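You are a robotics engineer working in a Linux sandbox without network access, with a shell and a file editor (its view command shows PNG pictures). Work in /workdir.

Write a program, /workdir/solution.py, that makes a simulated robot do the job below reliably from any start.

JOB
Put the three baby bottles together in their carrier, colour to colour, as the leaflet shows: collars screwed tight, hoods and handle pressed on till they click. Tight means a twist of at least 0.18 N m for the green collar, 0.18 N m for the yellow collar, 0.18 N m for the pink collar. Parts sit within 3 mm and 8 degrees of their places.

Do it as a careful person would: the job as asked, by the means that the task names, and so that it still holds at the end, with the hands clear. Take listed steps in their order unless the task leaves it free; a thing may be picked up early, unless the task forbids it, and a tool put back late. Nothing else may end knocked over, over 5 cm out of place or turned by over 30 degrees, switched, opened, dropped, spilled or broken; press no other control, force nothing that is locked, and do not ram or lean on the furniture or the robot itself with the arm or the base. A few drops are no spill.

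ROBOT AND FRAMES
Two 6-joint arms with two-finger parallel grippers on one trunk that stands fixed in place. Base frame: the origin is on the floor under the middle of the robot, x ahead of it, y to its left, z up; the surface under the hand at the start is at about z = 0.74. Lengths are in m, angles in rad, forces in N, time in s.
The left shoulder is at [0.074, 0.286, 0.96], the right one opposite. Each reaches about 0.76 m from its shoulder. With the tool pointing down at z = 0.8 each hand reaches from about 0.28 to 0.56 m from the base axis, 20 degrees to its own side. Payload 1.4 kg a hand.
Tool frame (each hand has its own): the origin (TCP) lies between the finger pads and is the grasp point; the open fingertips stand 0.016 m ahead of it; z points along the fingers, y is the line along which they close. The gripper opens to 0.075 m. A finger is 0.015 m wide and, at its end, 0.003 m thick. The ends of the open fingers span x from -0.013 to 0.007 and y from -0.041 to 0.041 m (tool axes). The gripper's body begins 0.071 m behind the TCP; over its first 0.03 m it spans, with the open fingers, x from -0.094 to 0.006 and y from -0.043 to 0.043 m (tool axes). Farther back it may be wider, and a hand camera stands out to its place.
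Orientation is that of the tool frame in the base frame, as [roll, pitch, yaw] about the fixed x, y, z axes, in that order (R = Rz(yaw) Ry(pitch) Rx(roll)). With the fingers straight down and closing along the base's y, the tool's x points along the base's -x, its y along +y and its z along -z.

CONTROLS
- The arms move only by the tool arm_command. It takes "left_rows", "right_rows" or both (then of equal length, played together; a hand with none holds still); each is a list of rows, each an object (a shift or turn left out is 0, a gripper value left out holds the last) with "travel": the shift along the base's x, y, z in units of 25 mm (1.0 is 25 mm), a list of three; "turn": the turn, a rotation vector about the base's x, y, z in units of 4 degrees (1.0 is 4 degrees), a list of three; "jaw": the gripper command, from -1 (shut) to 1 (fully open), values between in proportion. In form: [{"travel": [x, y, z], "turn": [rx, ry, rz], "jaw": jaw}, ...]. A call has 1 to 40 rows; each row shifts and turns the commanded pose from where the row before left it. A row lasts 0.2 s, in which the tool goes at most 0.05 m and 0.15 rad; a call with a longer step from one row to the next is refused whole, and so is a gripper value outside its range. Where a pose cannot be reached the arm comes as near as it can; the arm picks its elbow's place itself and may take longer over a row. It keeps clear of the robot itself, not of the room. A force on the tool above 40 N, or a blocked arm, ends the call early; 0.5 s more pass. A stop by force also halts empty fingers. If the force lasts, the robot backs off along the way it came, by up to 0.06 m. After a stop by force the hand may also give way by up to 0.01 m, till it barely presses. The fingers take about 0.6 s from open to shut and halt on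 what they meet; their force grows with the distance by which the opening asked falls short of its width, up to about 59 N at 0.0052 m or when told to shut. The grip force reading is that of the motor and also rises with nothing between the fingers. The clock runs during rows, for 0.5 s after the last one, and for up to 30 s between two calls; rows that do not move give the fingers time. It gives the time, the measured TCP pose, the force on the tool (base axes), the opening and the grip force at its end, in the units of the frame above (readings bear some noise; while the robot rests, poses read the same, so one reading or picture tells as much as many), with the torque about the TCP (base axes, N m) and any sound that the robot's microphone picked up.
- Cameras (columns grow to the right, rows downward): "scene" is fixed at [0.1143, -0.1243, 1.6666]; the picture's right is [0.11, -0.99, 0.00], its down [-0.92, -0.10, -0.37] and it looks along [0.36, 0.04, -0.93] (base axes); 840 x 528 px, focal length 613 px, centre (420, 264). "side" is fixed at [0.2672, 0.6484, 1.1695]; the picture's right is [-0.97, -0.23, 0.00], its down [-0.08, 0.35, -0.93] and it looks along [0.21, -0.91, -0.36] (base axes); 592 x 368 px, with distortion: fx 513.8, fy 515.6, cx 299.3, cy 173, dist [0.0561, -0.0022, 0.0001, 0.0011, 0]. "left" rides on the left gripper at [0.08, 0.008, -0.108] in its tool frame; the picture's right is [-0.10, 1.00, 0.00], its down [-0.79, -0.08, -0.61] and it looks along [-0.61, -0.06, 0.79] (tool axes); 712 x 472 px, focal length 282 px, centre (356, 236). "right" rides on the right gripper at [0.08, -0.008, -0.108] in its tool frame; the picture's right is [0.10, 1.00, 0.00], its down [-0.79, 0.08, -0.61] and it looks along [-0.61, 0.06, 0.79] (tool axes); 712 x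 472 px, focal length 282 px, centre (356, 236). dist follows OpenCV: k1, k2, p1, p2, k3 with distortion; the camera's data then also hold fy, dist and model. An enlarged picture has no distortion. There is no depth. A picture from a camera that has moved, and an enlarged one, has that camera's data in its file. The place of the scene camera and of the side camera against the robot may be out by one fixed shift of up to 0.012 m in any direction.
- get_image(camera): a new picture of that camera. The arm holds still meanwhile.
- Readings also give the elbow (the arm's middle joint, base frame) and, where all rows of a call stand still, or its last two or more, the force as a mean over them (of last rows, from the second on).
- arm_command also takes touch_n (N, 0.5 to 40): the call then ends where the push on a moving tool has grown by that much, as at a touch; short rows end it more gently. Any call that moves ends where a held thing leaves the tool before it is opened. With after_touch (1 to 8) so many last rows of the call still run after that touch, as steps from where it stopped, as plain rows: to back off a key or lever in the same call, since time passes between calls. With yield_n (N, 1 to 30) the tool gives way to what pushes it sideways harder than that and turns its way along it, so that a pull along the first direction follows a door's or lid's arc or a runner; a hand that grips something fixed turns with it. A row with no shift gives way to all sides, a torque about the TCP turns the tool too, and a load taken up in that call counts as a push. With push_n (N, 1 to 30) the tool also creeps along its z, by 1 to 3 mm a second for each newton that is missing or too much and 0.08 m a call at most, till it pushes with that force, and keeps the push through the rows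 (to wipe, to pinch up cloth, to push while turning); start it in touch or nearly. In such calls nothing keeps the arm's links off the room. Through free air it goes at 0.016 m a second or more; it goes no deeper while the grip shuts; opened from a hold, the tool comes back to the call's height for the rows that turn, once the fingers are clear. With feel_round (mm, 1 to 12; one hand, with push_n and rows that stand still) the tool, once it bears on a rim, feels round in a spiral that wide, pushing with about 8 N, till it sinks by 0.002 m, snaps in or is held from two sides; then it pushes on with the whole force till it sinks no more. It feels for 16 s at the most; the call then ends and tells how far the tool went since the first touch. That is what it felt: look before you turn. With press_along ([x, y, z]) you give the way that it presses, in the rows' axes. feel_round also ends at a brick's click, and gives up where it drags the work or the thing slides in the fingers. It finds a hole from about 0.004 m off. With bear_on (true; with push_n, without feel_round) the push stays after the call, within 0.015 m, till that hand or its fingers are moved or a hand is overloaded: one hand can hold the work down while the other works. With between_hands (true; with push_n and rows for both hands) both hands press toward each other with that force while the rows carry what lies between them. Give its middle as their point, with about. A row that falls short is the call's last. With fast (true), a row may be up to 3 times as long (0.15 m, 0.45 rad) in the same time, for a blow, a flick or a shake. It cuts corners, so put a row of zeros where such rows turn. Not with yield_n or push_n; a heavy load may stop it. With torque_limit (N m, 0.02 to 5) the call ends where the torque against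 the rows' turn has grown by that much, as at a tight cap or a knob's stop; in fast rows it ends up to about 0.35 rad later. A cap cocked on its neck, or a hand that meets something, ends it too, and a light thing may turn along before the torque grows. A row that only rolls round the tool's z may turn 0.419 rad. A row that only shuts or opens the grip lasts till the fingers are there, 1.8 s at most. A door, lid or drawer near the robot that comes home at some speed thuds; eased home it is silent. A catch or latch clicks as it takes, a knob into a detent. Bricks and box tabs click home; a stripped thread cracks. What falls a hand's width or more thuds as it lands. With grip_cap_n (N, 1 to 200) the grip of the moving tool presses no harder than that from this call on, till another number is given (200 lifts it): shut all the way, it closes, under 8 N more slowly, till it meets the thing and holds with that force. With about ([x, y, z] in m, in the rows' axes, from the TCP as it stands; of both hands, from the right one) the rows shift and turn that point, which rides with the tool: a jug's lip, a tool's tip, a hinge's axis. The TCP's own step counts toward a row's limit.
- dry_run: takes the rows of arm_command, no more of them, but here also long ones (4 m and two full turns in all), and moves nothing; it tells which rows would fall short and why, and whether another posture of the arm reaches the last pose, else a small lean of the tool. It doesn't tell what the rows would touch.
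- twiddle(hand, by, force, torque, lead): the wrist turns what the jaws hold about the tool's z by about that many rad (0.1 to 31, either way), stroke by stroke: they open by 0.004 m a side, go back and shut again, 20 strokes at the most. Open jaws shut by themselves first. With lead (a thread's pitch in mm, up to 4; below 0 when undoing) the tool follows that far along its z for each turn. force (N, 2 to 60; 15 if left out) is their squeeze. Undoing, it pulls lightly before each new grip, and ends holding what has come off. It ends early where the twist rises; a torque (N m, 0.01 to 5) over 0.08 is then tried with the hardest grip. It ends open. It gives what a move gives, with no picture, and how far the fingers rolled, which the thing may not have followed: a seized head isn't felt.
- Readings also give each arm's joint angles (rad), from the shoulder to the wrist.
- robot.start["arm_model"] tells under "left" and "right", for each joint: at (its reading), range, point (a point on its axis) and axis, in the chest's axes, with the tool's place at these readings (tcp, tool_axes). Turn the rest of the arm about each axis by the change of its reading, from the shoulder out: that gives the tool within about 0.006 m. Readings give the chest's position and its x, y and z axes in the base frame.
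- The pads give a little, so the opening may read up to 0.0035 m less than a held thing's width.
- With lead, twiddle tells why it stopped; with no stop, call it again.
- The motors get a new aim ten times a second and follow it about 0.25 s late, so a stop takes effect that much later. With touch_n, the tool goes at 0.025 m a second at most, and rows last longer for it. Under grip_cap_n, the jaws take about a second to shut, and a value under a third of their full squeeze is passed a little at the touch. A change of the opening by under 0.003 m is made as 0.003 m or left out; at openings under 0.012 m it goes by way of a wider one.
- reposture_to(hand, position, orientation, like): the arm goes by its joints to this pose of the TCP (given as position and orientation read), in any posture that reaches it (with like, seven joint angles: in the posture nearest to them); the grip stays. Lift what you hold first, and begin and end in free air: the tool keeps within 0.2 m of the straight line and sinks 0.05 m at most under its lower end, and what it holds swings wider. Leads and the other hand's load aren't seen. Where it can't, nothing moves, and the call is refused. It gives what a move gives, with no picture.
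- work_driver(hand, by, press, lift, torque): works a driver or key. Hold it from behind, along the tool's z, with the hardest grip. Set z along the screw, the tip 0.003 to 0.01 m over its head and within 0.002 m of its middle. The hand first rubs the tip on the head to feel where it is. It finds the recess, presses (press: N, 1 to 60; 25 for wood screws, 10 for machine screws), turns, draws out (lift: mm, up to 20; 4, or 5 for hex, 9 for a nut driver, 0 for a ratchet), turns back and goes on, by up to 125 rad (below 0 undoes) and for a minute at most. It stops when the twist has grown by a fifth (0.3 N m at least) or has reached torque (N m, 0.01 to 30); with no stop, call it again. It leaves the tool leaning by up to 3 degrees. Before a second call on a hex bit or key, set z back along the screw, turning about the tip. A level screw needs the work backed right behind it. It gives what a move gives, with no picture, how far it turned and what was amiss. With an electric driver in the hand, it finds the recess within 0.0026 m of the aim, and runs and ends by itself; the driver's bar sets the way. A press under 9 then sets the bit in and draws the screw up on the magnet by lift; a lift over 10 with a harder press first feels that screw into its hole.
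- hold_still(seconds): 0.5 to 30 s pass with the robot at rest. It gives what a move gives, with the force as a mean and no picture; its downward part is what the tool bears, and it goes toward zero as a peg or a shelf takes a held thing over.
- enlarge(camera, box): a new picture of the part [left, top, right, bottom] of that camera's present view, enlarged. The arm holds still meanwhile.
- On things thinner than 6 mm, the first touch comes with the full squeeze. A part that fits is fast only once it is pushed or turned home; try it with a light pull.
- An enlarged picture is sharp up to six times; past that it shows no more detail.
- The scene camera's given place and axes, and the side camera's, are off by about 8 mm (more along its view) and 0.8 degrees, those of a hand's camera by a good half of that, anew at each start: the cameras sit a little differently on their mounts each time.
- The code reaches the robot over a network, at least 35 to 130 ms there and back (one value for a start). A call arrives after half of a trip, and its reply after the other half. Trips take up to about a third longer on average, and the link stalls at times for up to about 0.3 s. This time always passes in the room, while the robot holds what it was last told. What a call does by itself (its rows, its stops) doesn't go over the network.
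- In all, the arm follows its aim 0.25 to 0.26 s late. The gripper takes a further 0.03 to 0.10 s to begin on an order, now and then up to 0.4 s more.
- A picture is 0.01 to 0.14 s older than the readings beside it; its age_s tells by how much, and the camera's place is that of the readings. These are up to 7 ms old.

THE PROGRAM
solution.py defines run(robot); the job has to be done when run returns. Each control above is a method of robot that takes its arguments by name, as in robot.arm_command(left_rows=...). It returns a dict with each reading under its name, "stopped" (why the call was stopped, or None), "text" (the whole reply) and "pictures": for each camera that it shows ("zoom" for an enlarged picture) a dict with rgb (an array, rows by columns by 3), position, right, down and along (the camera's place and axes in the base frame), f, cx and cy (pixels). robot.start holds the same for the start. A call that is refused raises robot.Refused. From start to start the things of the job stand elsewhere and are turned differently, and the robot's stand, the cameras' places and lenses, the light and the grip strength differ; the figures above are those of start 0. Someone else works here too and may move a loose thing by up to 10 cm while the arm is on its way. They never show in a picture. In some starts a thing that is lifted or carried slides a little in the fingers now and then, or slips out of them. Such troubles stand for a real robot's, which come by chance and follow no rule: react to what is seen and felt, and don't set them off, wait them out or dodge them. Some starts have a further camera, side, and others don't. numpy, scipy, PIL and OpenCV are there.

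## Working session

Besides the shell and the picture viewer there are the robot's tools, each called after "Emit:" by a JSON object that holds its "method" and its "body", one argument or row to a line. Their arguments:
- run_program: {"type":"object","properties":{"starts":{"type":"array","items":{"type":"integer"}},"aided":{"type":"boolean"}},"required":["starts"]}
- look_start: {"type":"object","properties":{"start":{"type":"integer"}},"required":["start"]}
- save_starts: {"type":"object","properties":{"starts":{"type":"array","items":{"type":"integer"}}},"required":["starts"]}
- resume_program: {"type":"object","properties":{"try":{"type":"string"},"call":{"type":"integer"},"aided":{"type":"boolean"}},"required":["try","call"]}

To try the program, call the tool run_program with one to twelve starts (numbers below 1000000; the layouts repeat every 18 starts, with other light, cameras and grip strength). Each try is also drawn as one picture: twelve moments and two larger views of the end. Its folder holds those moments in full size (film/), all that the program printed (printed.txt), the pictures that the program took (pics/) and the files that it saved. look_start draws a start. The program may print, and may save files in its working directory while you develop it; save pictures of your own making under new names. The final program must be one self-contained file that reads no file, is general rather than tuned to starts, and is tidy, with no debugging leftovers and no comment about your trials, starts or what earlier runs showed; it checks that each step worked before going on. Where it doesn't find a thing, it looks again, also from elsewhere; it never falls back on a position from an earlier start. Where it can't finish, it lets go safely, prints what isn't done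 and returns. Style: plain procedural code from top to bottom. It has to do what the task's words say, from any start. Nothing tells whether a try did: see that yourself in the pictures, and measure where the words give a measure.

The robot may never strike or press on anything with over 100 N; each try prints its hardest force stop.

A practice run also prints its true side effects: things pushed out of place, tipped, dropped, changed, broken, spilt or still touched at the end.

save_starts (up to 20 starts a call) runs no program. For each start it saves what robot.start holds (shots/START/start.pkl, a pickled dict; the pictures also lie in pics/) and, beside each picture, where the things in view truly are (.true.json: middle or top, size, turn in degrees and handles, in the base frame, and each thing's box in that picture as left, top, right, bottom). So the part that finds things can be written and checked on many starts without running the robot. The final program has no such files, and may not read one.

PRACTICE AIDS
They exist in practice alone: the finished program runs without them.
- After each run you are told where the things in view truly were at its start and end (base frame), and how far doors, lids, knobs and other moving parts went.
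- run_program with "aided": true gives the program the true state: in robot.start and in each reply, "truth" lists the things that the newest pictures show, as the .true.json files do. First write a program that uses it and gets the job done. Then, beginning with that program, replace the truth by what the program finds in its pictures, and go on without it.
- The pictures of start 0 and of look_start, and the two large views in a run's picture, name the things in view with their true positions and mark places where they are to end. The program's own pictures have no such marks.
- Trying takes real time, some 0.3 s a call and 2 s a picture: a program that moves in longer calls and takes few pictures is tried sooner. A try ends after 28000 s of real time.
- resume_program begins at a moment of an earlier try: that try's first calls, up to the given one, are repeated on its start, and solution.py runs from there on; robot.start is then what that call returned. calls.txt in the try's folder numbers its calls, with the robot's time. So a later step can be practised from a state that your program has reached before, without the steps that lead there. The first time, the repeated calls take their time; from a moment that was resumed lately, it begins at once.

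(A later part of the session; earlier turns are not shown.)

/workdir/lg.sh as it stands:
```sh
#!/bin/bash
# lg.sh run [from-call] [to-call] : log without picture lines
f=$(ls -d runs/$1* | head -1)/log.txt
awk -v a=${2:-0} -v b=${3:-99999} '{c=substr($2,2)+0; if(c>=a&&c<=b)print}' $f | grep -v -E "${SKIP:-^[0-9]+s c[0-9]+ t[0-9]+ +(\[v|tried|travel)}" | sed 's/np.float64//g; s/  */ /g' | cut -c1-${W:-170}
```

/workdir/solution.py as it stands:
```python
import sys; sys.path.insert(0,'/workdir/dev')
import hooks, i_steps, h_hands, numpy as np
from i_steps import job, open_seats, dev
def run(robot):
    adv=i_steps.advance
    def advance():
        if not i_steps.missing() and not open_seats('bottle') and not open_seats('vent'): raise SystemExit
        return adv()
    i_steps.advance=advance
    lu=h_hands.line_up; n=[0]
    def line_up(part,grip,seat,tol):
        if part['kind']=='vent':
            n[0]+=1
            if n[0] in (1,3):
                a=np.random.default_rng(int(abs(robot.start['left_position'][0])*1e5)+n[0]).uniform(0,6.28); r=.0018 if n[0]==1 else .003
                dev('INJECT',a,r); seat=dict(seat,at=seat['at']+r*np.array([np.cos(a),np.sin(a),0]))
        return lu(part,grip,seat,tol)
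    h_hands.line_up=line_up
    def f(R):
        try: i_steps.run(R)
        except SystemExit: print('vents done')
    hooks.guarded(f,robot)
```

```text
    if not advance() and
Stopped: the pink bottle is out of reach
Making the pink bottle easier to take.
c378 SHIFT pink bottle [ 0.642 -0.229  0.764] [ 0.717  0.697 -0.011] cost=inf None <shift c378>
c378 SWEEP pink bottle None <sweep c378>
c378 TROUBLE Traceback (most recent call last):
  File "/workdir/src/i_steps.py", line 513, in attempt
    step()
    ~~~~^^
  File "/workdir/src/i_steps.py", line 523, in assemble
    if not advance() and
Stopped: the pink bottle is out of reach
Not done: pink bottle, green vent, yellow vent, pink vent, green teat, yellow teat, pink teat, green collar, yellow collar, pink collar, green hood, yellow hood, pink hood, white handle, tightening the green collar, tightening the yellow collar, tightening the pink collar
real 844s calls 378 cpu 169 rss 241

start 747: the program ran to its end; ended at 750 s after 478 calls; force stops 0; side effects: none; picture: runs/061_start747/film.png
truly, at the start (base frame, m): bottle carrier middle [0.577, -0.041, 0.753], turned -89.0 degrees; green baby bottle middle [0.678, -0.091, 0.796], turned 72.0 degrees; vent insert middle [0.691, 0.011, 0.749], turned 72.0 degrees; bottle teat middle [0.471, 0.056, 0.758], turned -146.0 degrees; yellow baby bottle middle [0.348, -0.131, 0.796], turned -104.0 degrees; vent insert middle [0.552, -0.213, 0.749], turned 67.0 degrees; bottle teat middle [0.569, 0.118, 0.758], turned 165.0 degrees; pink baby bottle middle [0.406, 0.171, 0.796], turned 63.0 degrees; vent insert middle [0.326, -0.25, 0.749], turned -136.0 degrees; bottle teat middle [0.384, 0.081, 0.758], turned -65.0 degrees; green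 collar middle [0.473, -0.117, 0.749], turned -145.0 degrees; green hood middle [0.671, -0.258, 0.763], turned -82.0 degrees; yellow collar middle [0.319, 0.019, 0.749], turned 178.0 degrees; yellow hood middle [0.598, -0.289, 0.763], turned -96.0 degrees; pink collar middle [0.464, -0.02, 0.749], turned -180.0 degrees; pink hood middle [0.437, -0.24, 0.763], turned 92.0 degrees
truly, at the end (base frame, m): bottle carrier middle [0.577, -0.041, 0.753], turned -89.0 degrees; green baby bottle middle [0.558, 0.035, 0.803], turned 24.0 degrees; vent insert middle [0.559, -0.042, 0.857], turned -28.0 degrees; bottle teat middle [0.471, 0.056, 0.758], turned -146.0 degrees; yellow baby bottle middle [0.558, -0.042, 0.803], turned -54.0 degrees; vent insert middle [0.558, -0.118, 0.857], turned 105.0 degrees; bottle teat middle [0.438, -0.081, 0.758], turned 100.0 degrees; pink baby bottle middle [0.559, -0.118, 0.803], turned 19.0 degrees; vent insert middle [0.558, 0.035, 0.857], turned -141.0 degrees; bottle teat middle [0.384, 0.081, 0.758], turned -65.0 degrees; green collar middle [0.473, -0.117, 0.749], turned -145.0 degrees; green hood middle [0.671, -0.258, 0.763], turned -82.0 degrees; yellow collar middle [0.319, 0.019, 0.749], turned 178.0 degrees; yellow hood middle [0.598, -0.289, 0.763], turned -96.0 degrees; pink collar middle [0.464, -0.02, 0.749], turned -180.0 degrees; pink hood middle [0.437, -0.24, 0.763], turned 92.0 degrees
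Making the blue vent easier to take.
c23 SHIFT amber teat [0.572 0.119 0.74 ] [-0.  0.  1.] cost=10.61 hand=left tilt=0.68 turn=1.05 0.0085 <shift c23>
c42 FORGET amber teat [ 0.442 -0.082  0.741]
Looking for the amber teat.
Making the blue vent easier to take.
c50 SHIFT blue vent [0.695 0.012 0.74 ] [0. 0. 1.] cost=14.96 hand=left tilt=0.84 turn=-0.17 0.0060 <shift c50>
c71 FORGET blue vent [ 0.38  -0.043  0.742]
Looking for the blue vent.
c262 INJECT 6.07 0.0018
c385 INJECT 3.12 0.0030
c407 ASKEW blue vent 1.6 6.9 19.9 0.88 TRUE [0.558, 0.034] z0.847 y-73.0 t19
Making the blue vent easier to take.
c415 SHIFT blue vent [0.559 0.039 0.855] [ 0.341 -0.001  0.94 ] cost=10.89 hand=left tilt=0.47 turn=0.35 0.0078 <shift c415>
c434 FORGET blue vent [ 0.379 -0.139  0.741]
Looking for the blue vent.
vents done
real 914s calls 478 cpu 94 rss 241

start 702: the program ran to its end; ended at 977 s after 608 calls; force stops 0; side effects: none; picture: runs/061_start702/film.png
truly, at the start (base frame, m): bottle carrier middle [0.541, -0.102, 0.753], turned -91.0 degrees; green baby bottle middle [0.564, 0.07, 0.796], turned 32.0 degrees; vent insert middle [0.27, -0.057, 0.749], turned 95.0 degrees; bottle teat middle [0.403, 0.004, 0.758], turned 17.0 degrees; yellow baby bottle middle [0.419, 0.123, 0.796], turned 146.0 degrees; vent insert middle [0.299, -0.263, 0.749], turned 97.0 degrees; bottle teat middle [0.339, 0.101, 0.758], turned -174.0 degrees; pink baby bottle middle [0.655, 0.108, 0.796], turned -172.0 degrees; vent insert middle [0.641, -0.209, 0.749], turned 138.0 degrees; bottle teat middle [0.636, -0.132, 0.758], turned -140.0 degrees; green collar middle [0.323, 0.011, 0.749], turned -106.0 degrees; green hood middle [0.628, -0.334, 0.763],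 turned -98.0 degrees; yellow collar middle [0.379, -0.071, 0.749], turned 63.0 degrees; yellow hood middle [0.482, -0.278, 0.763], turned 141.0 degrees; pink collar middle [0.397, -0.252, 0.749], turned -83.0 degrees; pink hood middle [0.302, -0.17, 0.763], turned -168.0 degrees
truly, at the end (base frame, m): bottle carrier middle [0.54, -0.102, 0.753], turned -91.0 degrees; green baby bottle middle [0.522, -0.026, 0.803], turned -9.0 degrees; vent insert middle [0.519, -0.177, 0.857], turned -41.0 degrees; bottle teat middle [0.438, -0.04, 0.758], turned 35.0 degrees; yellow baby bottle middle [0.521, -0.102, 0.803], turned -141.0 degrees; vent insert middle [0.522, -0.026, 0.857], turned 175.0 degrees; bottle teat middle [0.339, 0.101, 0.758], turned -174.0 degrees; pink baby bottle middle [0.519, -0.177, 0.803], turned 170.0 degrees; vent insert middle [0.521, -0.102, 0.857], turned -66.0 degrees; bottle teat middle [0.636, -0.132, 0.758], turned -140.0 degrees; green collar middle [0.442, 0.017, 0.749], turned -87.0 degrees; green hood middle [0.628, -0.334, 0.763], turned -98.0 degrees; yellow collar middle [0.379, -0.085, 0.749], turned 74.0 degrees; yellow hood middle [0.482, -0.278, 0.763], turned 141.0 degrees; pink collar middle [0.397, -0.252, 0.749], turned -83.0 degrees; pink hood middle [0.302, -0.17, 0.763], turned -168.0 degrees
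] cost=2.47 hand=right tilt=0.58 turn=0.0000 0.16 <shift c234>
c249 FORGET white handle [ 0.317 -0.1    0.74 ]
Looking for the white handle.
c282 INJECT 1.56 0.0030
c300 ASKEW blue vent 1.5 6.0 17.0 0.97 TRUE [0.52, -0.103] z0.847 y125.0 t17
Making the blue vent easier to take.
c308 SHIFT blue vent [ 0.526 -0.098  0.854] [ 0.033 -0.291  0.956] cost=10.65 hand=right tilt=0.73 turn=1.05 0.0078 <shift c308>
c351 FORGET blue vent [0.444 0.067 0.753]
Looking for the blue vent.
c356 MOVED green collar [0.327 0.012 0.74 ] [0.323 0.014 0.74 ] [v112 scene te0.08/40 co0.16/80 bo0.16/120]
c356 MOVED amber teat [0.407 0.006 0.74 ] [ 0.373 -0.041  0.74 ] [v113 scene co0.16/80 bo0.16/120]
Making the blue vent easier to take.
c359 SHIFT blue vent [0.483 0.104 0.756] [ 0.003 -0.001 -1.   ] cost=25.06 hand=left tilt=0.73 turn=0.70 -0.0040 <shift c359>
c376 FORGET blue vent [0.4   0.021 0.759]
Looking for the blue vent.
c390 BALK blue vent right 0.0190 None
c397 ASTRAY left [-3.7  0.2  0.6 -0.2 -0.1 -0.3]
c397 BALK blue vent left 0.31 None
c417 NOT OVER True 0.96 0.0670
c421 MOVED yellow collar [ 0.384 -0.069  0.74 ] [ 0.385 -0.078  0.74 ] [v153 left bo0.03/67 co0.43/93]
c426 NOT OVER True 0.98 0.09
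c435 NOT OVER True 0.97 0.0732
c447 FORGET blue vent [0.438 0.079 0.74 ]
c455 FORGET yellow bottle [ 0.526 -0.099  0.747]
Looking for the blue vent.
Looking for the yellow bottle.
Making the yellow bottle easier to take.
c467 SHIFT amber teat [ 0.372 -0.043  0.74 ] [-0.  0.  1.] cost=14.55 hand=left tilt=0.42 turn=0.0000 0.0240 <shift c467>
c483 FORGET amber teat [ 0.44  -0.038  0.742]
Looking for the amber teat.
c488 MOVED green collar [0.321 0.016 0.74 ] [0.315 0.025 0.74 ] [v215 scene bo0.25/129 co0.18/80]
Making the yellow bottle easier to take.
c491 SHIFT green collar [0.315 0.025 0.74 ] [ 0. -0.  1.] cost=12.21 hand=left tilt=0.31 turn=-0.17 0.0025 <shift c491>
c495 MOVED yellow collar [ 0.384 -0.079  0.74 ] [ 0.384 -0.083  0.74 ] [v220 left bo0.36/101]
Making the yellow bottle easier to take.
c495 SHIFT green collar [0.315 0.025 0.74 ] [-0.  0.  1.] cost=12.21 hand=left tilt=0.31 turn=-0.17 0.0025 <shift c495>
c509 FORGET green collar [0.443 0.019 0.743]
Looking for the green collar.
Making the yellow bottle easier to take.
c517 SHIFT yellow bottle [ 0.289 -0.059  0.763] [0.824 0.567 0.002] cost=9.57 hand=left tilt=0.73 turn=-1.54 -0.0130 <shift c517>
c535 FORGET yellow bottle [0.36 0.   0.74]
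Looking for the yellow bottle.
vents done
real 1201s calls 608 cpu 180 rss 241

start 706: the program ran to its end; ended at 5375 s after 3630 calls; force stops 0; side effects: none; picture: runs/061_start706/film.png
truly, at the start (base frame, m): bottle carrier middle [0.482, -0.005, 0.753], turned -90.0 degrees; green baby bottle middle [0.427, 0.183, 0.796], turned -94.0 degrees; vent insert middle [0.334, 0.121, 0.749], turned -102.0 degrees; bottle teat middle [0.324, 0.245, 0.758], turned -63.0 degrees; yellow baby bottle middle [0.312, 0.056, 0.796], turned -90.0 degrees; vent insert middle [0.322, -0.191, 0.749], turned -169.0 degrees; bottle teat middle [0.251, 0.211, 0.758], turned -69.0 degrees; pink baby bottle middle [0.498, 0.222, 0.796], turned -102.0 degrees; vent insert middle [0.238, -0.317, 0.749], turned 177.0 degrees; bottle teat middle [0.312, -0.254, 0.758], turned 117.0 degrees; green collar middle [0.388, -0.057, 0.749], turned 171.0 degrees; green hood middle [0.524, -0.23, 0.763], turned -78.0 degrees; yellow collar middle [0.585, -0.009, 0.749], turned 146.0 degrees; yellow hood middle [0.421, -0.236, 0.763], turned 53.0 degrees; pink collar middle [0.31, -0.068, 0.749], turned 44.0 degrees; pink hood middle [0.235, -0.082, 0.763], turned 26.0 degrees
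truly, at the end (base frame, m): bottle carrier middle [0.565, -0.025, 0.753], turned -104.0 degrees; green baby bottle middle [0.336, 0.041, 0.796], turned -89.0 degrees; vent insert middle [0.561, -0.021, 0.86], turned -133.0 degrees; bottle teat middle [0.324, 0.245, 0.758], turned -63.0 degrees; yellow baby bottle middle [0.553, -0.021, 0.807], turned -133.0 degrees; vent insert middle [0.527, -0.094, 0.857], turned 135.0 degrees; bottle teat middle [0.251, 0.211, 0.758], turned -69.0 degrees; pink baby bottle middle [0.527, -0.094, 0.803], turned 165.0 degrees; vent insert middle [0.275, -0.176, 0.749], turned 164.0 degrees; bottle teat middle [0.312, -0.254, 0.758], turned 117.0 degrees; green collar middle [0.388, -0.057, 0.749], turned 171.0 degrees; green hood middle [0.524, -0.23, 0.763], turned -78.0 degrees; yellow collar middle [0.643, -0.023, 0.749], turned 135.0 degrees; yellow hood middle [0.421, -0.236, 0.763], turned 53.0 degrees; pink collar middle [0.31, -0.068, 0.749], turned 44.0 degrees; pink hood middle [0.217, -0.103, 0.763], turned 24.0 degrees
tle.
c2959 NOT OVER True 0.84 0.0093
c2968 NOT OVER True 0.85 0.0055
c2977 NOT OVER True 0.83 0.0011
c2989 FORGET green bottle [0.341 0.038 0.743]
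Looking for the green bottle.
c3011 NOT OVER True 0.91 0.0000
c3020 NOT OVER True 0.87 0.0000
c3029 NOT OVER True 0.90 0.0023
c3041 FORGET green bottle [0.341 0.041 0.742]
Looking for the green bottle.
c3066 NOT OVER True 0.82 0.0022
c3075 NOT OVER True 0.87 0.0000
c3084 NOT OVER True 0.84 0.0024
c3096 FORGET green bottle [0.339 0.041 0.74 ]
Looking for the green bottle.
c3119 NOT OVER True 0.87 0.0066
c3128 NOT OVER True 0.87 0.0000
c3137 NOT OVER True 0.88 0.0024
c3149 FORGET green bottle [0.341 0.04  0.742]
Looking for the green bottle.
c3173 NOT OVER True 0.86 0.0022
c3182 NOT OVER True 0.85 0.0022
c3191 NOT OVER True 0.85 0.0103
c3203 FORGET green bottle [0.339 0.041 0.74 ]
Looking for the green bottle.
c3225 NOT OVER True 0.88 0.0022
c3234 NOT OVER True 0.86 0.0000
c3243 NOT OVER True 0.87 0.0094
c3255 FORGET green bottle [0.343 0.038 0.74 ]
Looking for the green bottle.
c3279 NOT OVER True 0.84 0.0022
c3288 NOT OVER True 0.87 0.0011
c3297 NOT OVER True 0.86 0.0081
c3309 FORGET green bottle [0.337 0.041 0.74 ]
Looking for the green bottle.
c3334 NOT OVER True 0.92 0.0076
c3343 NOT OVER True 0.89 0.0011
c3352 NOT OVER True 0.87 0.0045
c3364 FORGET green bottle [0.341 0.04  0.742]
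Looking for the green bottle.
c3387 NOT OVER True 0.83 0.0000
c3396 NOT OVER True 0.87 0.0011
c3405 NOT OVER True 0.88 0.0056
c3417 FORGET green bottle [0.34  0.04  0.741]
Looking for the green bottle.
c3439 NOT OVER True 0.86 0.0104
c3448 NOT OVER True 0.88 0.0023
c3457 NOT OVER True 0.84 0.0023
c3469 FORGET green bottle [0.34  0.039 0.743]
Looking for the green bottle.
c3491 NOT OVER True 0.87 0.0082
c3500 NOT OVER True 0.88 0.0081
c3509 NOT OVER True 0.88 0.0067
c3521 FORGET green bottle [0.342 0.041 0.741]
Looking for the green bottle.
c3544 NOT OVER True 0.85 0.0114
c3553 NOT OVER True 0.86 0.0183
c3562 NOT OVER True 0.86 0.0035
c3574 FORGET green bottle [0.343 0.039 0.744]
Looking for the green bottle.
c3599 NOT OVER True 0.87 0.0069
c3608 NOT OVER True 0.84 0.0000
c3617 NOT OVER True 0.84 0.0059
c3629 FORGET green bottle [0.342 0.039 0.743]
Not done: green bottle, green vent, green teat, yellow teat, pink teat, green collar, yellow collar, pink collar, green hood, yellow hood, pink hood, white handle, tightening the green collar, tightening the yellow collar, tightening the pink collar
real 8698s calls 3630 cpu 1877 rss 248

start 704: the program ran to its end; ended at 1285 s after 799 calls; force stops 0; side effects: none; picture: runs/061_start704/film.png
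truly, at the start (base frame, m): bottle carrier middle [0.582, -0.005, 0.753], turned -90.0 degrees; green baby bottle middle [0.615, 0.189, 0.796], turned 56.0 degrees; vent insert middle [0.717, 0.006, 0.749], turned 16.0 degrees; bottle teat middle [0.495, 0.222, 0.758], turned 109.0 degrees; yellow baby bottle middle [0.382, 0.203, 0.796], turned 130.0 degrees; vent insert middle [0.442, 0.073, 0.749], turned 161.0 degrees; bottle teat middle [0.523, 0.154, 0.758], turned -112.0 degrees; pink baby bottle middle [0.692, 0.081, 0.796], turned -176.0 degrees; vent insert middle [0.345, -0.125, 0.749], turned 114.0 degrees; bottle teat middle [0.433, -0.054, 0.758], turned 159.0 degrees; green collar middle [0.389, -0.25, 0.749], turned -95.0 degrees; green hood middle [0.677, -0.159, 0.763], turned 12.0 degrees; yellow collar middle [0.372, 0.051, 0.749], turned -24.0 degrees; yellow hood middle [0.509, -0.253, 0.763], turned 165.0 degrees; pink collar middle [0.45, -0.18, 0.749], turned 172.0 degrees; pink hood middle [0.325, -0.32, 0.763], turned 106.0 degrees
truly, at the end (base frame, m): bottle carrier middle [0.581, -0.006, 0.753], turned -90.0 degrees; green baby bottle middle [0.562, 0.07, 0.803], turned 11.0 degrees; vent insert middle [0.434, -0.08, 0.749], turned -77.0 degrees; bottle teat middle [0.495, 0.222, 0.758], turned 109.0 degrees; yellow baby bottle middle [0.561, -0.006, 0.803], turned 84.0 degrees; vent insert middle [0.442, 0.073, 0.749], turned 161.0 degrees; bottle teat middle [0.523, 0.154, 0.758], turned -112.0 degrees; pink baby bottle middle [0.375, -0.142, 0.764], turned -42.0 degrees; vent insert middle [0.341, -0.122, 0.749], turned 115.0 degrees; bottle teat middle [0.358, -0.035, 0.758], turned 157.0 degrees; green collar middle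 [0.389, -0.25, 0.749], turned -95.0 degrees; green hood middle [0.677, -0.159, 0.763], turned 12.0 degrees; yellow collar middle [0.372, 0.051, 0.749], turned -24.0 degrees; yellow hood middle [0.509, -0.253, 0.763], turned 165.0 degrees; pink collar middle [0.45, -0.18, 0.749], turned 172.0 degrees; pink hood middle [0.325, -0.32, 0.763], turned 106.0 degrees
0.435 -0.055  0.74 ] [ 0.359 -0.035  0.74 ] [v12 scene ]
Making the blue vent easier to take.
c60 SHIFT green bottle [0.618 0.189 0.74 ] [-0. -0.  1.] cost=4.59 hand=left tilt=0.68 turn=0.52 0.0620 <shift c60>
c78 FORGET green bottle [ 0.422 -0.099  0.742]
Looking for the green bottle.
Making the blue vent easier to take.
c86 SWEEP blue vent (np.float64(15.454563145986782), ('left', -1, np.float64(-0.17453292519943295), np.float64(1.0471975511965976), 0.084)) <sweep c86>
c106 FORGET blue vent [0.721 0.006 0.74 ]
Looking for the blue vent.
Making the blue vent easier to take.
c114 SHIFT white handle [ 0.591 -0.154  0.74 ] [-0.001 -0.     1.   ] cost=2.63 hand=right tilt=0.68 turn=0.0000 0.16 <shift c114>
c129 FORGET white handle [0.401 0.001 0.741]
Looking for the white handle.
Making the blue vent easier to take.
c137 SHIFT blue vent [ 0.688 -0.066  0.74 ] [0. 0. 1.] cost=14.66 hand=right tilt=0.84 turn=0.35 0.0060 <shift c137>
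c162 FORGET blue vent [0.458 0.141 0.741]
Looking for the blue vent.
c315 INJECT 0.99 0.0018
c324 ASKEW blue vent 1.3 5.8 15.1 1.00 TRUE [0.561, -0.084] z0.847 y27.0 t16
Making the blue vent easier to take.
c332 SHIFT blue vent [ 0.565 -0.081  0.854] [-0.03  -0.26   0.965] cost=10.86 hand=right tilt=0.84 turn=0.87 0.0078 <shift c332>
c372 FORGET blue vent [ 0.427 -0.094  0.753]
Looking for the blue vent.
c377 MOVED blue vent [ 0.348 -0.125  0.74 ] [ 0.343 -0.121  0.74 ] [v115 scene bo0.31/115]
c514 TROUBLE Traceback (most recent call last):
  File "/workdir/src/i_steps.py", line 513, in attempt
    step()
    ~~~~^^
  File "/workdir/src/i_steps.py", line 523, in assemble
    if not advance() and
Stopped: not found: blue vent
Looking for the blue vent.
c656 TROUBLE Traceback (most recent call last):
  File "/workdir/src/i_steps.py", line 513, in attempt
    step()
    ~~~~^^
  File "/workdir/src/i_steps.py", line 523, in assemble
    if not advance() and
Stopped: not found: blue vent
Looking for the blue vent.
c798 TROUBLE Traceback (most recent call last):
  File "/workdir/src/i_steps.py", line 513, in attempt
    step()
    ~~~~^^
  File "/workdir/src/i_steps.py", line 523, in assemble
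    if not advance() and
Stopped: not found: blue vent
Not done: green vent, yellow vent, pink vent, green teat, yellow teat, pink teat, green collar, yellow collar, pink collar, green hood, yellow hood, pink hood, white handle, tightening the green collar, tightening the yellow collar, tightening the pink collar
real 1661s calls 799 cpu 416 rss 241

start 719: the program ran to its end; ended at 863 s after 585 calls; force stops 0; side effects: none; picture: runs/061_start719/film.png
truly, at the start (base frame, m): bottle carrier middle [0.582, -0.055, 0.753], turned -90.0 degrees; green baby bottle middle [0.683, -0.047, 0.796], turned -179.0 degrees; vent insert middle [0.673, -0.183, 0.749], turned 83.0 degrees; bottle teat middle [0.528, 0.165, 0.758], turned -50.0 degrees; yellow baby bottle middle [0.42, 0.19, 0.796], turned -17.0 degrees; vent insert middle [0.477, -0.122, 0.749], turned 156.0 degrees; bottle teat middle [0.491, -0.022, 0.758], turned 8.0 degrees; pink baby bottle middle [0.614, 0.177, 0.796], turned 37.0 degrees; vent insert middle [0.319, -0.143, 0.749], turned -106.0 degrees; bottle teat middle [0.564, 0.104, 0.758], turned 117.0 degrees; green collar middle [0.404, -0.161, 0.749], turned 64.0 degrees; green hood middle [0.641, -0.276, 0.763], turned 112.0 degrees; yellow collar middle [0.448, 0.069, 0.749], turned -173.0 degrees; yellow hood middle [0.475, -0.198, 0.763], turned 5.0 degrees; pink collar middle [0.407, -0.061, 0.749], turned -28.0 degrees; pink hood middle [0.566, -0.299, 0.763], turned -9.0 degrees
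truly, at the end (base frame, m): bottle carrier middle [0.582, -0.055, 0.753], turned -90.0 degrees; green baby bottle middle [0.562, 0.021, 0.803], turned -169.0 degrees; vent insert middle [0.563, -0.054, 0.857], turned 70.0 degrees; bottle teat middle [0.528, 0.165, 0.758], turned -50.0 degrees; yellow baby bottle middle [0.563, -0.054, 0.803], turned -109.0 degrees; vent insert middle [0.563, -0.13, 0.857], turned 158.0 degrees; bottle teat middle [0.491, -0.022, 0.758], turned 8.0 degrees; pink baby bottle middle [0.563, -0.13, 0.803], turned 22.0 degrees; vent insert middle [0.562, 0.021, 0.857], turned -15.0 degrees; bottle teat middle [0.564, 0.104, 0.758], turned 117.0 degrees; green collar middle [0.379, -0.213, 0.749], turned 39.0 degrees; green hood middle [0.641, -0.276, 0.763], turned 112.0 degrees; yellow collar middle [0.448, 0.069, 0.749], turned -173.0 degrees; yellow hood middle [0.481, -0.198, 0.763], turned 6.0 degrees; pink collar middle [0.376, -0.112, 0.749], turned -57.0 degrees; pink hood middle [0.566, -0.299, 0.763], turned -9.0 degrees
c222 INJECT 3.81 0.0018
c236 ASKEW blue vent 1.5 6.5 18.9 0.92 TRUE [0.564, -0.131] z0.846 y170.0 t19
Making the blue vent easier to take.
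c244 SHIFT blue vent [ 0.563 -0.128  0.854] [0.275 0.17  0.946] cost=10.40 hand=right tilt=0.47 turn=0.17 0.0078 <shift c244>
c266 FORGET blue vent [ 0.471 -0.093  0.758]
Looking for the blue vent.
c271 MOVED green collar [ 0.405 -0.157  0.74 ] [ 0.38  -0.209  0.74 ] [v85 scene co0.00/118 bo0.23/158]
c271 MOVED pink collar [ 0.408 -0.057  0.74 ] [ 0.377 -0.108  0.74 ] [v86 scene bo0.23/158]
Making the blue vent easier to take.
c274 SHIFT blue vent [ 0.465 -0.067  0.755] [ 0.033  0.006 -0.999] cost=25.34 hand=right tilt=0.73 turn=-0.35 -0.0042 <shift c274>
c291 FORGET blue vent [ 0.439 -0.059  0.759]
Looking for the blue vent.
c296 MOVED yellow hood [ 0.477 -0.195  0.74 ] [ 0.482 -0.195  0.74 ] [v96 scene bo0.28/158]
c302 MOVED blue vent [ 0.428 -0.046  0.74 ] [0.397 0.044 0.74 ] [v101 right bo0.28/36 bo0.03/137 ho0.21/48]
c316 NOT OVER True 0.99 0.0329
c325 NOT OVER True 0.98 0.0531
c334 NOT OVER True 0.99 0.0534
c346 FORGET blue vent [0.416 0.    0.742]
c354 FORGET pink bottle [ 0.564 -0.126  0.747]
Looking for the blue vent.
Looking for the pink bottle.
Making the pink bottle easier to take.
c366 SHIFT pink bottle [ 0.44  -0.216  0.764] [-0.144  0.99  -0.   ] cost=6.45 hand=left tilt=0.73 turn=-0.49 -0.0130 <shift c366>
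c386 FORGET pink bottle [ 0.439 -0.06   0.741]
Looking for the pink bottle.
c511 INJECT 2.38 0.0030
vents done
real 1202s calls 585 cpu 163 rss 241

start 712: the program ran to its end; ended at 1132 s after 777 calls; force stops 0; side effects: none; picture: runs/061_start712/film.png
truly, at the start (base frame, m): bottle carrier middle [0.584, -0.011, 0.753], turned -88.0 degrees; green baby bottle middle [0.527, 0.159, 0.796], turned 83.0 degrees; vent insert middle [0.453, -0.111, 0.749], turned -17.0 degrees; bottle teat middle [0.51, 0.232, 0.758], turned -42.0 degrees; yellow baby bottle middle [0.345, 0.16, 0.796], turned -157.0 degrees; vent insert middle [0.524, -0.169, 0.749], turned -134.0 degrees; bottle teat middle [0.434, 0.187, 0.758], turned -14.0 degrees; pink baby bottle middle [0.7, -0.019, 0.796], turned 6.0 degrees; vent insert middle [0.322, -0.061, 0.749], turned 89.0 degrees; bottle teat middle [0.632, 0.152, 0.758], turned -156.0 degrees; green collar middle [0.448, -0.025, 0.749], turned 6.0 degrees; green hood middle [0.616, -0.175, 0.763], turned 90.0 degrees; yellow collar middle [0.373, 0.037, 0.749], turned -91.0 degrees; yellow hood middle [0.703, -0.129, 0.763], turned -8.0 degrees; pink collar middle [0.466, 0.054, 0.749], turned 67.0 degrees; pink hood middle [0.384, -0.16, 0.763], turned -43.0 degrees
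truly, at the end (base frame, m): bottle carrier middle [0.583, -0.011, 0.753], turned -88.0 degrees; green baby bottle middle [0.561, 0.064, 0.803], turned 85.0 degrees; vent insert middle [0.561, 0.064, 0.857], turned 15.0 degrees; bottle teat middle [0.51, 0.232, 0.758], turned -42.0 degrees; yellow baby bottle middle [0.563, -0.013, 0.803], turned 145.0 degrees; vent insert middle [0.524, -0.169, 0.749], turned -134.0 degrees; bottle teat middle [0.434, 0.187, 0.758], turned -14.0 degrees; pink baby bottle middle [0.565, -0.088, 0.803], turned -15.0 degrees; vent insert middle [0.322, -0.061, 0.749], turned 89.0 degrees; bottle teat middle [0.632, 0.152, 0.758], turned -156.0 degrees; green collar middle [0.448, -0.025, 0.749], turned 6.0 degrees; green hood middle [0.616, -0.175, 0.763], turned 90.0 degrees; yellow collar middle [0.373, 0.037, 0.749], turned -91.0 degrees; yellow hood middle [0.703, -0.129, 0.763], turned -8.0 degrees; pink collar middle [0.466, 0.054, 0.749], turned 67.0 degrees; pink hood middle [0.384, -0.16, 0.763], turned -43.0 degrees
c172 FORGET blue vent [ 0.455 -0.115  0.74 ]
Looking for the blue vent.
c199 INJECT 2.10 0.0018
c230 ASKEW blue vent 1.3 6.6 17.7 0.82 TRUE [0.561, 0.064] z0.846 y13.0 t18
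Making the blue vent easier to take.
c238 SHIFT blue vent [0.561 0.061 0.854] [ 0.211 -0.22   0.952] cost=10.96 hand=left tilt=0.52 turn=-0.35 0.0078 <shift c238>
c266 NOT HELD blue vent 0.0335 15.10 0.37
The fingers have no proper hold of the blue vent.
c269 FORGET blue vent [0.561 0.061 0.862]
Looking for the blue vent.
Making the blue vent easier to take.
c280 SHIFT blue vent [0.561 0.061 0.855] [ 0.24  -0.203  0.949] cost=10.96 hand=left tilt=0.47 turn=-0.17 0.0078 <shift c280>
c308 NOT HELD blue vent 0.0324 12.80 0.48
The fingers have no proper hold of the blue vent.
c311 FORGET blue vent [0.56  0.06  0.857]
Looking for the blue vent.
c467 TROUBLE Traceback (most recent call last):
  File "/workdir/src/i_steps.py", line 513, in attempt
    step()
    ~~~~^^
  File "/workdir/src/i_steps.py", line 523, in assemble
    if not advance() and
Stopped: not found: blue vent
Looking for the blue vent.
c623 TROUBLE Traceback (most recent call last):
  File "/workdir/src/i_steps.py", line 513, in attempt
    step()
    ~~~~^^
  File "/workdir/src/i_steps.py", line 523, in assemble
    if not advance() and
Stopped: not found: blue vent
Looking for the blue vent.
c776 TROUBLE Traceback (most recent call last):
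  File "/workdir/src/i_steps.py", line 513, in attempt
    step()
    ~~~~^^
  File "/workdir/src/i_steps.py", line 523, in assemble
    if not advance() and
Stopped: not found: blue vent
Not done: green vent, yellow vent, pink vent, green teat, yellow teat, pink teat, green collar, yellow collar, pink collar, green hood, yellow hood, pink hood, white handle, tightening the green collar, tightening the yellow collar, tightening the pink collar
real 1454s calls 777 cpu 324 rss 248

start 708: the program ran to its end; ended at 571 s after 411 calls; force stops 0; side effects: none; picture: runs/061_start708/film.png
truly, at the start (base frame, m): bottle carrier middle [0.611, -0.124, 0.753], turned -91.0 degrees; green baby bottle middle [0.471, 0.063, 0.796], turned 66.0 degrees; vent insert middle [0.445, -0.293, 0.749], turned -98.0 degrees; bottle teat middle [0.344, -0.066, 0.758], turned 52.0 degrees; yellow baby bottle middle [0.392, 0.076, 0.796], turned 9.0 degrees; vent insert middle [0.339, -0.249, 0.749], turned 130.0 degrees; bottle teat middle [0.554, 0.041, 0.758], turned -103.0 degrees; pink baby bottle middle [0.648, 0.106, 0.796], turned 137.0 degrees; vent insert middle [0.312, -0.358, 0.749], turned 114.0 degrees; bottle teat middle [0.338, -0.148, 0.758], turned -72.0 degrees; green collar middle [0.419, -0.114, 0.749], turned 6.0 degrees; green hood middle [0.688, -0.319, 0.763], turned 38.0 degrees; yellow collar middle [0.416, -0.041, 0.749], turned 91.0 degrees; yellow hood middle [0.589, -0.343, 0.763], turned 27.0 degrees; pink collar middle [0.501, -0.09, 0.749], turned -149.0 degrees; pink hood middle [0.426, -0.203, 0.763], turned -147.0 degrees
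truly, at the end (base frame, m): bottle carrier middle [0.611, -0.124, 0.753], turned -91.0 degrees; green baby bottle middle [0.592, -0.048, 0.803], turned 19.0 degrees; vent insert middle [0.592, -0.048, 0.857], turned -34.0 degrees; bottle teat middle [0.344, -0.066, 0.758], turned 52.0 degrees; yellow baby bottle middle [0.59, -0.124, 0.803], turned -41.0 degrees; vent insert middle [0.589, -0.2, 0.857], turned 140.0 degrees; bottle teat middle [0.554, 0.041, 0.758], turned -103.0 degrees; pink baby bottle middle [0.59, -0.2, 0.803], turned 137.0 degrees; vent insert middle [0.591, -0.124, 0.857], turned 111.0 degrees; bottle teat middle [0.338, -0.148, 0.758], turned -72.0 degrees; green collar middle [0.419, -0.114, 0.749], turned 6.0 degrees; green hood middle [0.688, -0.319, 0.763], turned 38.0 degrees; yellow collar middle [0.416, -0.041, 0.749], turned 91.0 degrees; yellow hood middle [0.589, -0.343, 0.763], turned 27.0 degrees; pink collar middle [0.501, -0.09, 0.749], turned -149.0 degrees; pink hood middle [0.426, -0.203, 0.763], turned -147.0 degrees
c197 INJECT 3.54 0.0018
c330 INJECT 2.66 0.0030
c346 ASKEW blue vent 1.3 5.9 17.5 0.97 TRUE [0.591, -0.124] z0.847 y79.0 t18
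Making the blue vent easier to take.
c354 SHIFT blue vent [ 0.594 -0.12   0.854] [ 0.269 -0.133  0.954] cost=11.25 hand=right tilt=0.52 turn=-0.52 0.0078 <shift c354>
c373 FORGET blue vent [0.477 0.002 0.74 ]
Looking for the blue vent.
vents done
real 693s calls 411 cpu 74 rss 241
```

```bash
cd /workdir; cp final_060.py solution.py; for r in 3609:263:320 729:269:295 704:332:373 719:244:267 747:415:435 708:354:374 712:238:312; do IFS=: read s a b <<<"$r"; echo "== $s"; SKIP='tried|home|creep|pre |^[0-9]+s c[0-9]+ t[0-9]+ +\[v|travel' W=170 ./lg.sh 061_start$s $a $b | head -14; done
```

```text
== 3609
498s c263 t391 sits pink bottle 0.9 -0.0 0.7 0.98 TRUE [0.565, -0.111] z0.747 y13.0 t0
506s c263 t391 SHIFT blue vent [ 0.567 -0.095 0.854] [ 0.158 -0.261 0.952] cost=13.29 hand=right tilt=0.63 turn=-0.87 0.0078 <shift c263>
517s c270 t407 refit blue vent 0.92 [v119 right ho0.91/123 bo0.94/186 ve1.00/52 ho0.96/102 bo0.76/246 ve0.92/142]
527s c283 t424 at blue vent right tilt 36 turn -50 miss [0.089 0.223 1.113] [ 0.5 -1.5 1. ] 0.96
537s c294 t442 at blue vent right tilt 36 turn -50 miss [2.8 0.8 6.4] [2.9 0.5 6.2] 0.98
543s c305 t453 at blue vent right tilt 36 turn -50 miss [-0.3 -0.1 -1.3] [-0.1 -0.6 -1.4] 0.96
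555s c310 t460 refit blue vent 0.66 [v124 right ho0.92/203 bo0.10/203 ve0.66/173]
555s c310 t460 held [10.2 0.2 25.3] [ 1.5 -0. ] 0.0336 0.66
556s c310 t460 set down 8.04 [ 0.38 -0.04 0.74]
573s c312 t466 refit blue vent 0.0351 [v126 right te0.80/109 co1.00/202 te0.95/186 co0.99/110 te0.28/100 ve0.14/170]
576s c313 t466 refit blue vent 0.0347 [v128 right te0.81/109 co1.00/202 te0.95/186 co0.99/110 te0.26/100 ve0.11/174]
579s c314 t466 refit blue vent 0.0227 [v130 right te0.79/110 co1.00/202 te0.95/185 co0.99/111 te0.28/98 ve0.15/156]
586s c317 t476 FORGET blue vent [ 0.387 -0.034 0.751]
== 729
507s c269 t422 sits pink bottle 0.5 0.0 0.2 0.97 TRUE [0.564, -0.11] z0.747 y23.0 t0
517s c269 t422 SHIFT blue vent [ 0.56 -0.114 0.854] [0.263 0.171 0.95 ] cost=10.46 hand=right tilt=0.52 turn=0.17 0.0078 <shift c269>
537s c284 t453 at blue vent right tilt 30 turn 10 miss [ 0. -1.3 -1.8] [ 0.2 -0.2 -1.6] 0.89
545s c288 t458 refit blue vent 0.84 [v96 right bo0.36/190 bo0.88/307 bo0.81/47 ve0.82/177]
545s c288 t458 held [ 8. 0.1 21.9] [14.4 7.7] 0.0336 0.84
545s c288 t458 set down 8.29 [0.4 0.02 0.74]
557s c293 t468 FORGET blue vent [0.404 0.025 0.746]
== 704
780s c332 t595 sits pink bottle 2.4 -0.0 0.2 0.98 TRUE [0.562, -0.083] z0.747 y72.0 t0
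786s c332 t595 SHIFT blue vent [ 0.565 -0.081 0.854] [-0.03 -0.26 0.965] cost=10.86 hand=right tilt=0.84 turn=0.87 0.0078 <shift c332>
814s c349 t627 at blue vent right tilt 48 turn 50 miss [0.6 0.7 2.6] [0.2 0.8 2.7] 0.94
828s c361 t645 at blue vent right tilt 48 turn 50 miss [ 0.02 0.605 -0.416] [ 0.163 0.146 -0.515] 0.94
836s c364 t649 refit blue vent 0.64 [v108 right te0.88/94 te0.97/115 bo0.70/140 bo0.23/225 bo0.99/93 ve0.64/169]
836s c364 t649 held [ 8. 0.4 21.1] [ -0.2 -12.3] 0.0338 0.64
836s c364 t649 set down 8.66 [ 0.42 -0.1 0.74]
843s c365 t654 fell short [-11.1 -7. -12.1]
849s c367 t655 refit blue vent 0.0118 [v110 right ve0.99/77 te1.00/4 bo1.00/27 ca0.96/481 bo0.00/29 bo0.93/27 ha0.97/108 ve0.19/173]
855s c368 t655 refit blue vent 0.0117 [v112 right ve0.99/76 te1.00/4 bo1.00/26 ca0.96/480 bo0.00/29 bo0.96/26 ha0.93/107 ve0.17/174]
860s c369 t655 refit blue vent 0.0233 [v114 right ve0.95/74 bo1.00/26 ca0.94/480 bo0.00/29 bo1.00/26 ha0.92/107 ve0.19/174]
869s c372 t665 FORGET blue vent [ 0.427 -0.094 0.753]
== 719
448s c244 t338 sits pink bottle 0.3 -0.0 0.7 0.99 TRUE [0.563, -0.131] z0.747 y-20.0 t0
457s c244 t338 SHIFT blue vent [ 0.563 -0.128 0.854] [0.275 0.17 0.946] cost=10.40 hand=right tilt=0.47 turn=0.17 0.0078 <shift c244>
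474s c254 t361 at blue vent right tilt 27 turn 10 miss [-0.146 -0.056 1.283] [-0.557 0.517 1.178] 0.91
481s c257 t364 refit blue vent 0.82 [v78 right ve0.61/180 bo0.99/203 bo0.30/235 ca0.00/27]
481s c257 t364 held [ 5.1 -0.3 22.2] [13. 9.5] 0.0341 0.82
481s c257 t364 set down 8.84 [0.44 0. 0.74]
486s c258 t369 fell short [-39.4 -31.5 -69.7]
491s c259 t372 REPLY stopped in row 9 (right hand): the arm was blocked; the commanded pose is now the measured one None []
491s c259 t372 set down 9.01 [ 0.46 -0.1 0.74]
500s c261 t374 refit blue vent 0.0000 [v80 right te0.72/94 te0.87/127 te0.21/38 co0.94/136 bo0.98/41 co0.00/156 ve0.00/179 bo1.00/13 ca0.87/248]
505s c262 t374 refit blue vent 0.0000 [v82 right te0.67/94 te0.87/127 te0.14/37 co0.97/135 bo0.95/41 co0.01/157 ve0.00/177 bo1.00/13 ca0.84/248]
509s c263 t374 refit blue vent 0.0000 [v84 right te0.65/95 te0.85/127 te0.11/37 co0.96/135 bo0.98/41 co0.00/157 ve0.01/178 bo1.00/13 ca0.84/248]
519s c266 t384 FORGET blue vent [ 0.471 -0.093 0.758]
== 747
781s c415 t649 sits green bottle 0.4 0.0 0.3 0.88 TRUE [0.557, 0.034] z0.747 y27.0 t0
790s c415 t649 SHIFT blue vent [0.559 0.039 0.855] [ 0.341 -0.001 0.94 ] cost=10.89 hand=left tilt=0.47 turn=0.35 0.0078 <shift c415>
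809s c425 t668 at blue vent left tilt 27 turn 20 miss [-0.2 -0.2 -1.3] [-0.074 -0.33 -1.219] 0.87
817s c429 t673 held [ 9.2 -0.1 24.4] [17.4 -1.3] 0.0322 0.99
817s c429 t673 set down 8.64 [ 0.38 -0.14 0.74]
833s c434 t683 FORGET blue vent [ 0.379 -0.139 0.741]
== 708
582s c354 t486 sits yellow bottle 1.0 -0.0 0.9 0.97 TRUE [0.59, -0.124] z0.747 y-41.0 t0
589s c354 t486 SHIFT blue vent [ 0.594 -0.12 0.854] [ 0.269 -0.133 0.954] cost=11.25 hand=right tilt=0.52 turn=-0.52 0.0078 <shift c354>
604s c364 t503 at blue vent right tilt 30 turn -30 miss [ 0.029 -0.349 0.123] [-0.084 -0.798 -0.272] 0.89
611s c368 t508 held [10.5 1.1 23.5] [13.8 -7.5] 0.0333 0.91
611s c368 t508 set down 8.59 [0.48 0. 0.74]
622s c373 t519 FORGET blue vent [0.477 0.002 0.74 ]
== 712
427s c238 t360 sits green bottle 0.7 0.0 0.6 0.80 TRUE [0.56, 0.064] z0.747 y84.0 t0
436s c238 t360 SHIFT blue vent [0.561 0.061 0.854] [ 0.211 -0.22 0.952] cost=10.96 hand=left tilt=0.52 turn=-0.35 0.0078 <shift c238>
456s c256 t395 at blue vent left tilt 30 turn -20 miss [ 0.1 -0.3 1.4] [-0.709 -0.969 0.908] 0.93
459s c260 t398 at blue vent left tilt 30 turn -20 miss [ 0.1 -0.1 1.5] [-0.5 -0.8 1.8] 0.89
466s c263 t402 refit blue vent 0.39 [v85 left bo0.79/246 ho0.00/24 bo0.12/243 bo0.94/138 ca0.65/17 ve0.40/156]
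469s c264 t402 refit blue vent 0.39 [v87 left bo0.87/236 bo0.11/241 bo0.97/137 ca0.88/17 ve0.41/156]
472s c265 t402 refit blue vent 0.37 [v89 left bo0.88/234 bo0.10/241 bo0.88/137 ca0.53/17 ve0.41/160]
474s c266 t408 NOT HELD blue vent 0.0335 15.10 0.37
477s c269 t412 FORGET blue vent [0.561 0.061 0.862]
482s c274 t415 searched scene [] [v90 scene ]
486s c277 t420 closely blue vent True [0.562 0.06 0.853] [ 0.238 -0.197 0.951] [v92 left te1.00/48 te1.00/10 ve0.90/40 ho0.96/54 co0.96/98 co0.95/82 bo0.92/87 ho0.94/35 c
491s c280 t424 closely 2 [0.561 0.061 0.855] [ 0.24 -0.203 0.949] 0.99 TRUE [0.562, 0.063] z0.846 y14.0 t18
503s c280 t424 SHIFT blue vent [0.561 0.061 0.855] [ 0.24 -0.203 0.949] cost=10.96 hand=left tilt=0.47 turn=-0.17 0.0078 <shift c280>
528s c300 t461 at blue vent left tilt 27 turn -10 miss [-0.03 -0.113 -0.446] [ 0.096 0.403 -0.629] 0.90
```

```bash
cd /workdir; for s in 3609 729 711 747; do echo == $s; grep -h "carrier TRUE" runs/061_start$s/log.txt | cut -c1-100| head; done; SKIP='tried|home|creep|pre ' W=170 ./lg.sh 061_start729 160 186; grep -n "'vent'" src/b_shapes.py; grep -n "'bottle'" src/b_shapes.py
```

```text
== 3609
1s c1 t0 carrier TRUE [0.577, -0.041, 0.753] -89.00 get_image
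373s c190 t296 carrier TRUE [0.593, -0.037, 0.753] -96.00 arm_command
== 729
1s c1 t0 carrier TRUE [0.577, -0.041, 0.753] -89.00 get_image
392s c196 t313 carrier TRUE [0.592, -0.036, 0.753] -96.00 arm_command
== 711
3s c1 t0 carrier TRUE [0.577, -0.041, 0.753] -89.00 get_image
== 747
1s c1 t0 carrier TRUE [0.577, -0.041, 0.753] -89.00 get_image
326s c163 t257 [v47 left co0.98/220 ho1.00/129 ho1.00/39 ve0.98/160 bo0.97/260 bo0.92/424 bo0.73/11 ca0.99/542]
326s c163 t257 [v48 right co0.90/79 co0.78/60 te0.97/39 bo0.96/231 bo0.95/59 bo0.89/212 ca0.92/504]
326s c163 t257 off [-0.7 2.8 2.9] 0.6 True 0.97 0.96
333s c166 t261 [v49 left co0.68/214 ho1.00/133 ho1.00/39 ve0.97/160 bo0.97/259 bo0.91/397 bo0.75/8 ca0.99/529]
333s c166 t261 [v50 right co0.68/79 co0.82/56 te0.94/36 bo0.92/231 bo0.95/58 bo0.83/210 ca0.92/499]
333s c166 t261 off [-0.2 0.2 3.9] 0.4 True 0.94 0.96
338s c169 t264 [v51 left co0.98/273 ho1.00/78 ve0.96/162 bo0.94/126 bo0.84/191 ca0.99/609]
338s c169 t264 [v52 right co0.97/116 co0.82/56 te0.97/34 bo0.93/102 bo0.95/38 bo0.86/173 ca0.97/502]
338s c169 t264 lowered -0.1 [-3.1, 0.1, 2.0]
342s c172 t266 [v53 left co0.99/276 ho1.00/75 ve0.96/162 bo0.95/119 bo0.85/191 ca0.99/609]
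342s c172 t266 [v54 right co0.93/116 co0.89/54 te1.00/30 bo0.88/137 bo0.95/38 bo0.85/151 ca0.98/504]
342s c172 t266 sits pink bottle 0.7 -0.0 0.1 0.91 TRUE [0.558, -0.118] z0.747 y30.0 t0
348s c173 t269 == next green bottle [ 0.677 -0.096] right 3.8 <bottle c173>
348s c173 t269 travel left [0.246 0.467 1.02 ] (1, (0.5686338483661063)) 13
351s c174 t275 travel right [ 0.671 -0.101 0.892] (5, (0.24321400002297114)) 6
355s c177 t278 ASTRAY right [ 0.1 -21.5 -7.6 -2.6 -8.7 -1.5]
355s c177 t278 [v55 right ]
358s c180 t282 [v56 right bo0.28/339 ca0.07/28]
359s c180 t282 refit green bottle 0.68 [v57 right bo0.24/480 ca0.07/28]
8:    'vent': [(0, 0), (13.1, 0), (13.8, 0.7), (13.8, 11), (17.3, 11), (17.3, 13), (8.3, 13), (8.3, 16.2), (7.5, 17), (3, 17)],
22:ON_BOTTLE = {'vent': 101 * MM, 'teat': 114 * MM, 'collar': 108 * MM, 'hood': 112 * MM}   # where a part's foot comes to rest
6:    'bottle': [(0, 0), (21, 0), (23.3, 1.1), (24.1, 3.5), (24.1, 86.3), (23.2, 90.8), (21.2, 93.8), (18.6, 97.5), (17.6, 100),
17:SOFT_WIDTHS = {'teat': 22.25 * MM, 'bottle': 47.2 * MM}   # these go oval in a grip that reads less
```

```bash
cd /workdir; cp src_060/*.py src/; SKIP='tried|home|creep|pre ' W=190 ./lg.sh 061_start729 177 200; echo; SKIP='tried|home|creep|pre ' W=190 ./lg.sh 061_start3609 173 192
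```

```text
355s c177 t278 ASTRAY right [ 0.1 -21.5 -7.6 -2.6 -8.7 -1.5]
355s c177 t278 [v55 right ]
358s c180 t282 [v56 right bo0.28/339 ca0.07/28]
359s c180 t282 refit green bottle 0.68 [v57 right bo0.24/480 ca0.07/28]
373s c189 t301 [v58 right bo0.84/361 ca0.48/29]
373s c189 t301 at green bottle right tilt 54 turn 20 miss [-0.967 -1. -1.161] [ 0.4 -2.8 -0.6] 0.84
380s c194 t307 [v59 right bo0.00/5 ca0.29/66]
380s c194 t307 held [54.2 -0.1 50. ] [1.3 0.3] 0.0458 0.95
380s c194 t307 travel right [0.548 0.033 0.858] (61, (2.168133015046606)) 21
387s c195 t313 travel left [0.508 0.25 0.919] (2, (0.48082630047263947)) 16
392s c196 t313 carrier TRUE [0.592, -0.036, 0.753] -96.00 arm_command
394s c198 t317 [v60 left co0.90/71 ha1.00/14 co0.99/69 ho1.00/40 te0.95/123 ve0.74/19 bo0.00/15 bo0.00/40 bo0.92/221 ca0.10/413]
394s c198 t317 [v61 right bo0.24/95 bo0.14/199 ca0.17/406]
394s c198 t317 refit white carrier 0.14 [v62 left co0.90/71 ha1.00/14 co0.99/69 ho1.00/40 te0.95/123 ve0.74/19 bo0.00/15 bo0.00/40 bo0.92/221 ca0.10/412]
394s c198 t317 refit white carrier 0.14 [v63 right bo0.24/95 bo0.14/199 ca0.16/404]
395s c198 t317 refit white carrier 0.14 [v64 left co0.90/71 ha1.00/14 co0.99/69 ho1.00/40 te0.95/123 ve0.74/19 bo0.00/15 bo0.00/40 bo0.92/221 ca0.13/401]
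395s c198 t317 refit white carrier 0.14 [v65 right bo0.24/95 bo0.14/199 ca0.26/411]
395s c198 t317 refit white carrier 0.64 [v66 left co0.90/71 ha1.00/14 co0.99/69 ho1.00/40 te0.95/123 ve0.74/19 bo0.00/15 bo0.00/40 bo0.92/221 ca0.62/430]
395s c198 t317 refit white carrier 0.64 [v67 right bo0.24/95 bo0.14/199]
395s c198 t317 <over c198>

343s c175 t272 ASTRAY right [ 1.7 -24.8 -6.6 -0.3 -11.6 -2.8]
343s c175 t272 [v52 right ]
346s c178 t276 [v53 right bo0.30/336 ca0.12/32]
347s c178 t276 refit green bottle 0.64 [v54 right bo0.30/461 ca0.12/32]
353s c183 t284 [v55 right bo0.84/348 ca0.06/16]
353s c183 t284 at green bottle right tilt 54 turn 20 miss [-1.243 -1.094 0.753] [-0.8 -1.8 1.5] 0.84
360s c188 t291 [v56 right ca0.35/69]
360s c188 t291 held [54.7 0.2 47.9] [1.1 0.3] 0.0458 0.96
361s c188 t291 travel right [0.551 0.048 0.857] (61, (1.6694140828947153)) 19
367s c189 t296 travel left [0.504 0.264 0.919] (1, (0.46095748479329746)) 16
373s c190 t296 carrier TRUE [0.593, -0.037, 0.753] -96.00 arm_command
375s c192 t300 [v57 left ho0.53/19 te0.96/143 co0.96/92 bo0.00/45 co0.97/98 ve0.94/33 bo0.00/23 ha0.97/35 bo0.97/195 ca0.09/452 te0.78/9]
375s c192 t300 [v58 right bo0.39/284 ca0.45/282]
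375s c192 t300 refit white carrier 0.23 [v59 left ho0.53/19 te0.96/143 co0.96/92 bo0.00/45 co0.97/98 ve0.94/33 bo0.00/23 ha0.97/35 bo0.97/195 ca0.15/445 te0.78/9]
375s c192 t300 refit white carrier 0.23 [v60 right bo0.39/284 ca0.41/286]
376s c192 t300 refit white carrier 0.23 [v61 left ho0.53/19 te0.96/143 co0.96/92 bo0.00/45 co0.97/98 ve0.94/33 bo0.00/23 ha0.97/35 bo0.97/195 ca0.15/447 te0.78/9]
376s c192 t300 refit white carrier 0.23 [v62 right bo0.39/284 ca0.46/299]
376s c192 t300 refit white carrier 0.23 [v63 left ho0.53/19 te0.96/143 co0.96/92 bo0.00/45 co0.97/98 ve0.94/33 bo0.00/23 ha0.97/35 bo0.97/195 ca0.61/416 te0.78/9]
376s c192 t300 refit white carrier 0.23 [v64 right bo0.39/284 ca0.21/356]
376s c192 t300 NOT OVER True 0.97 0.23
```

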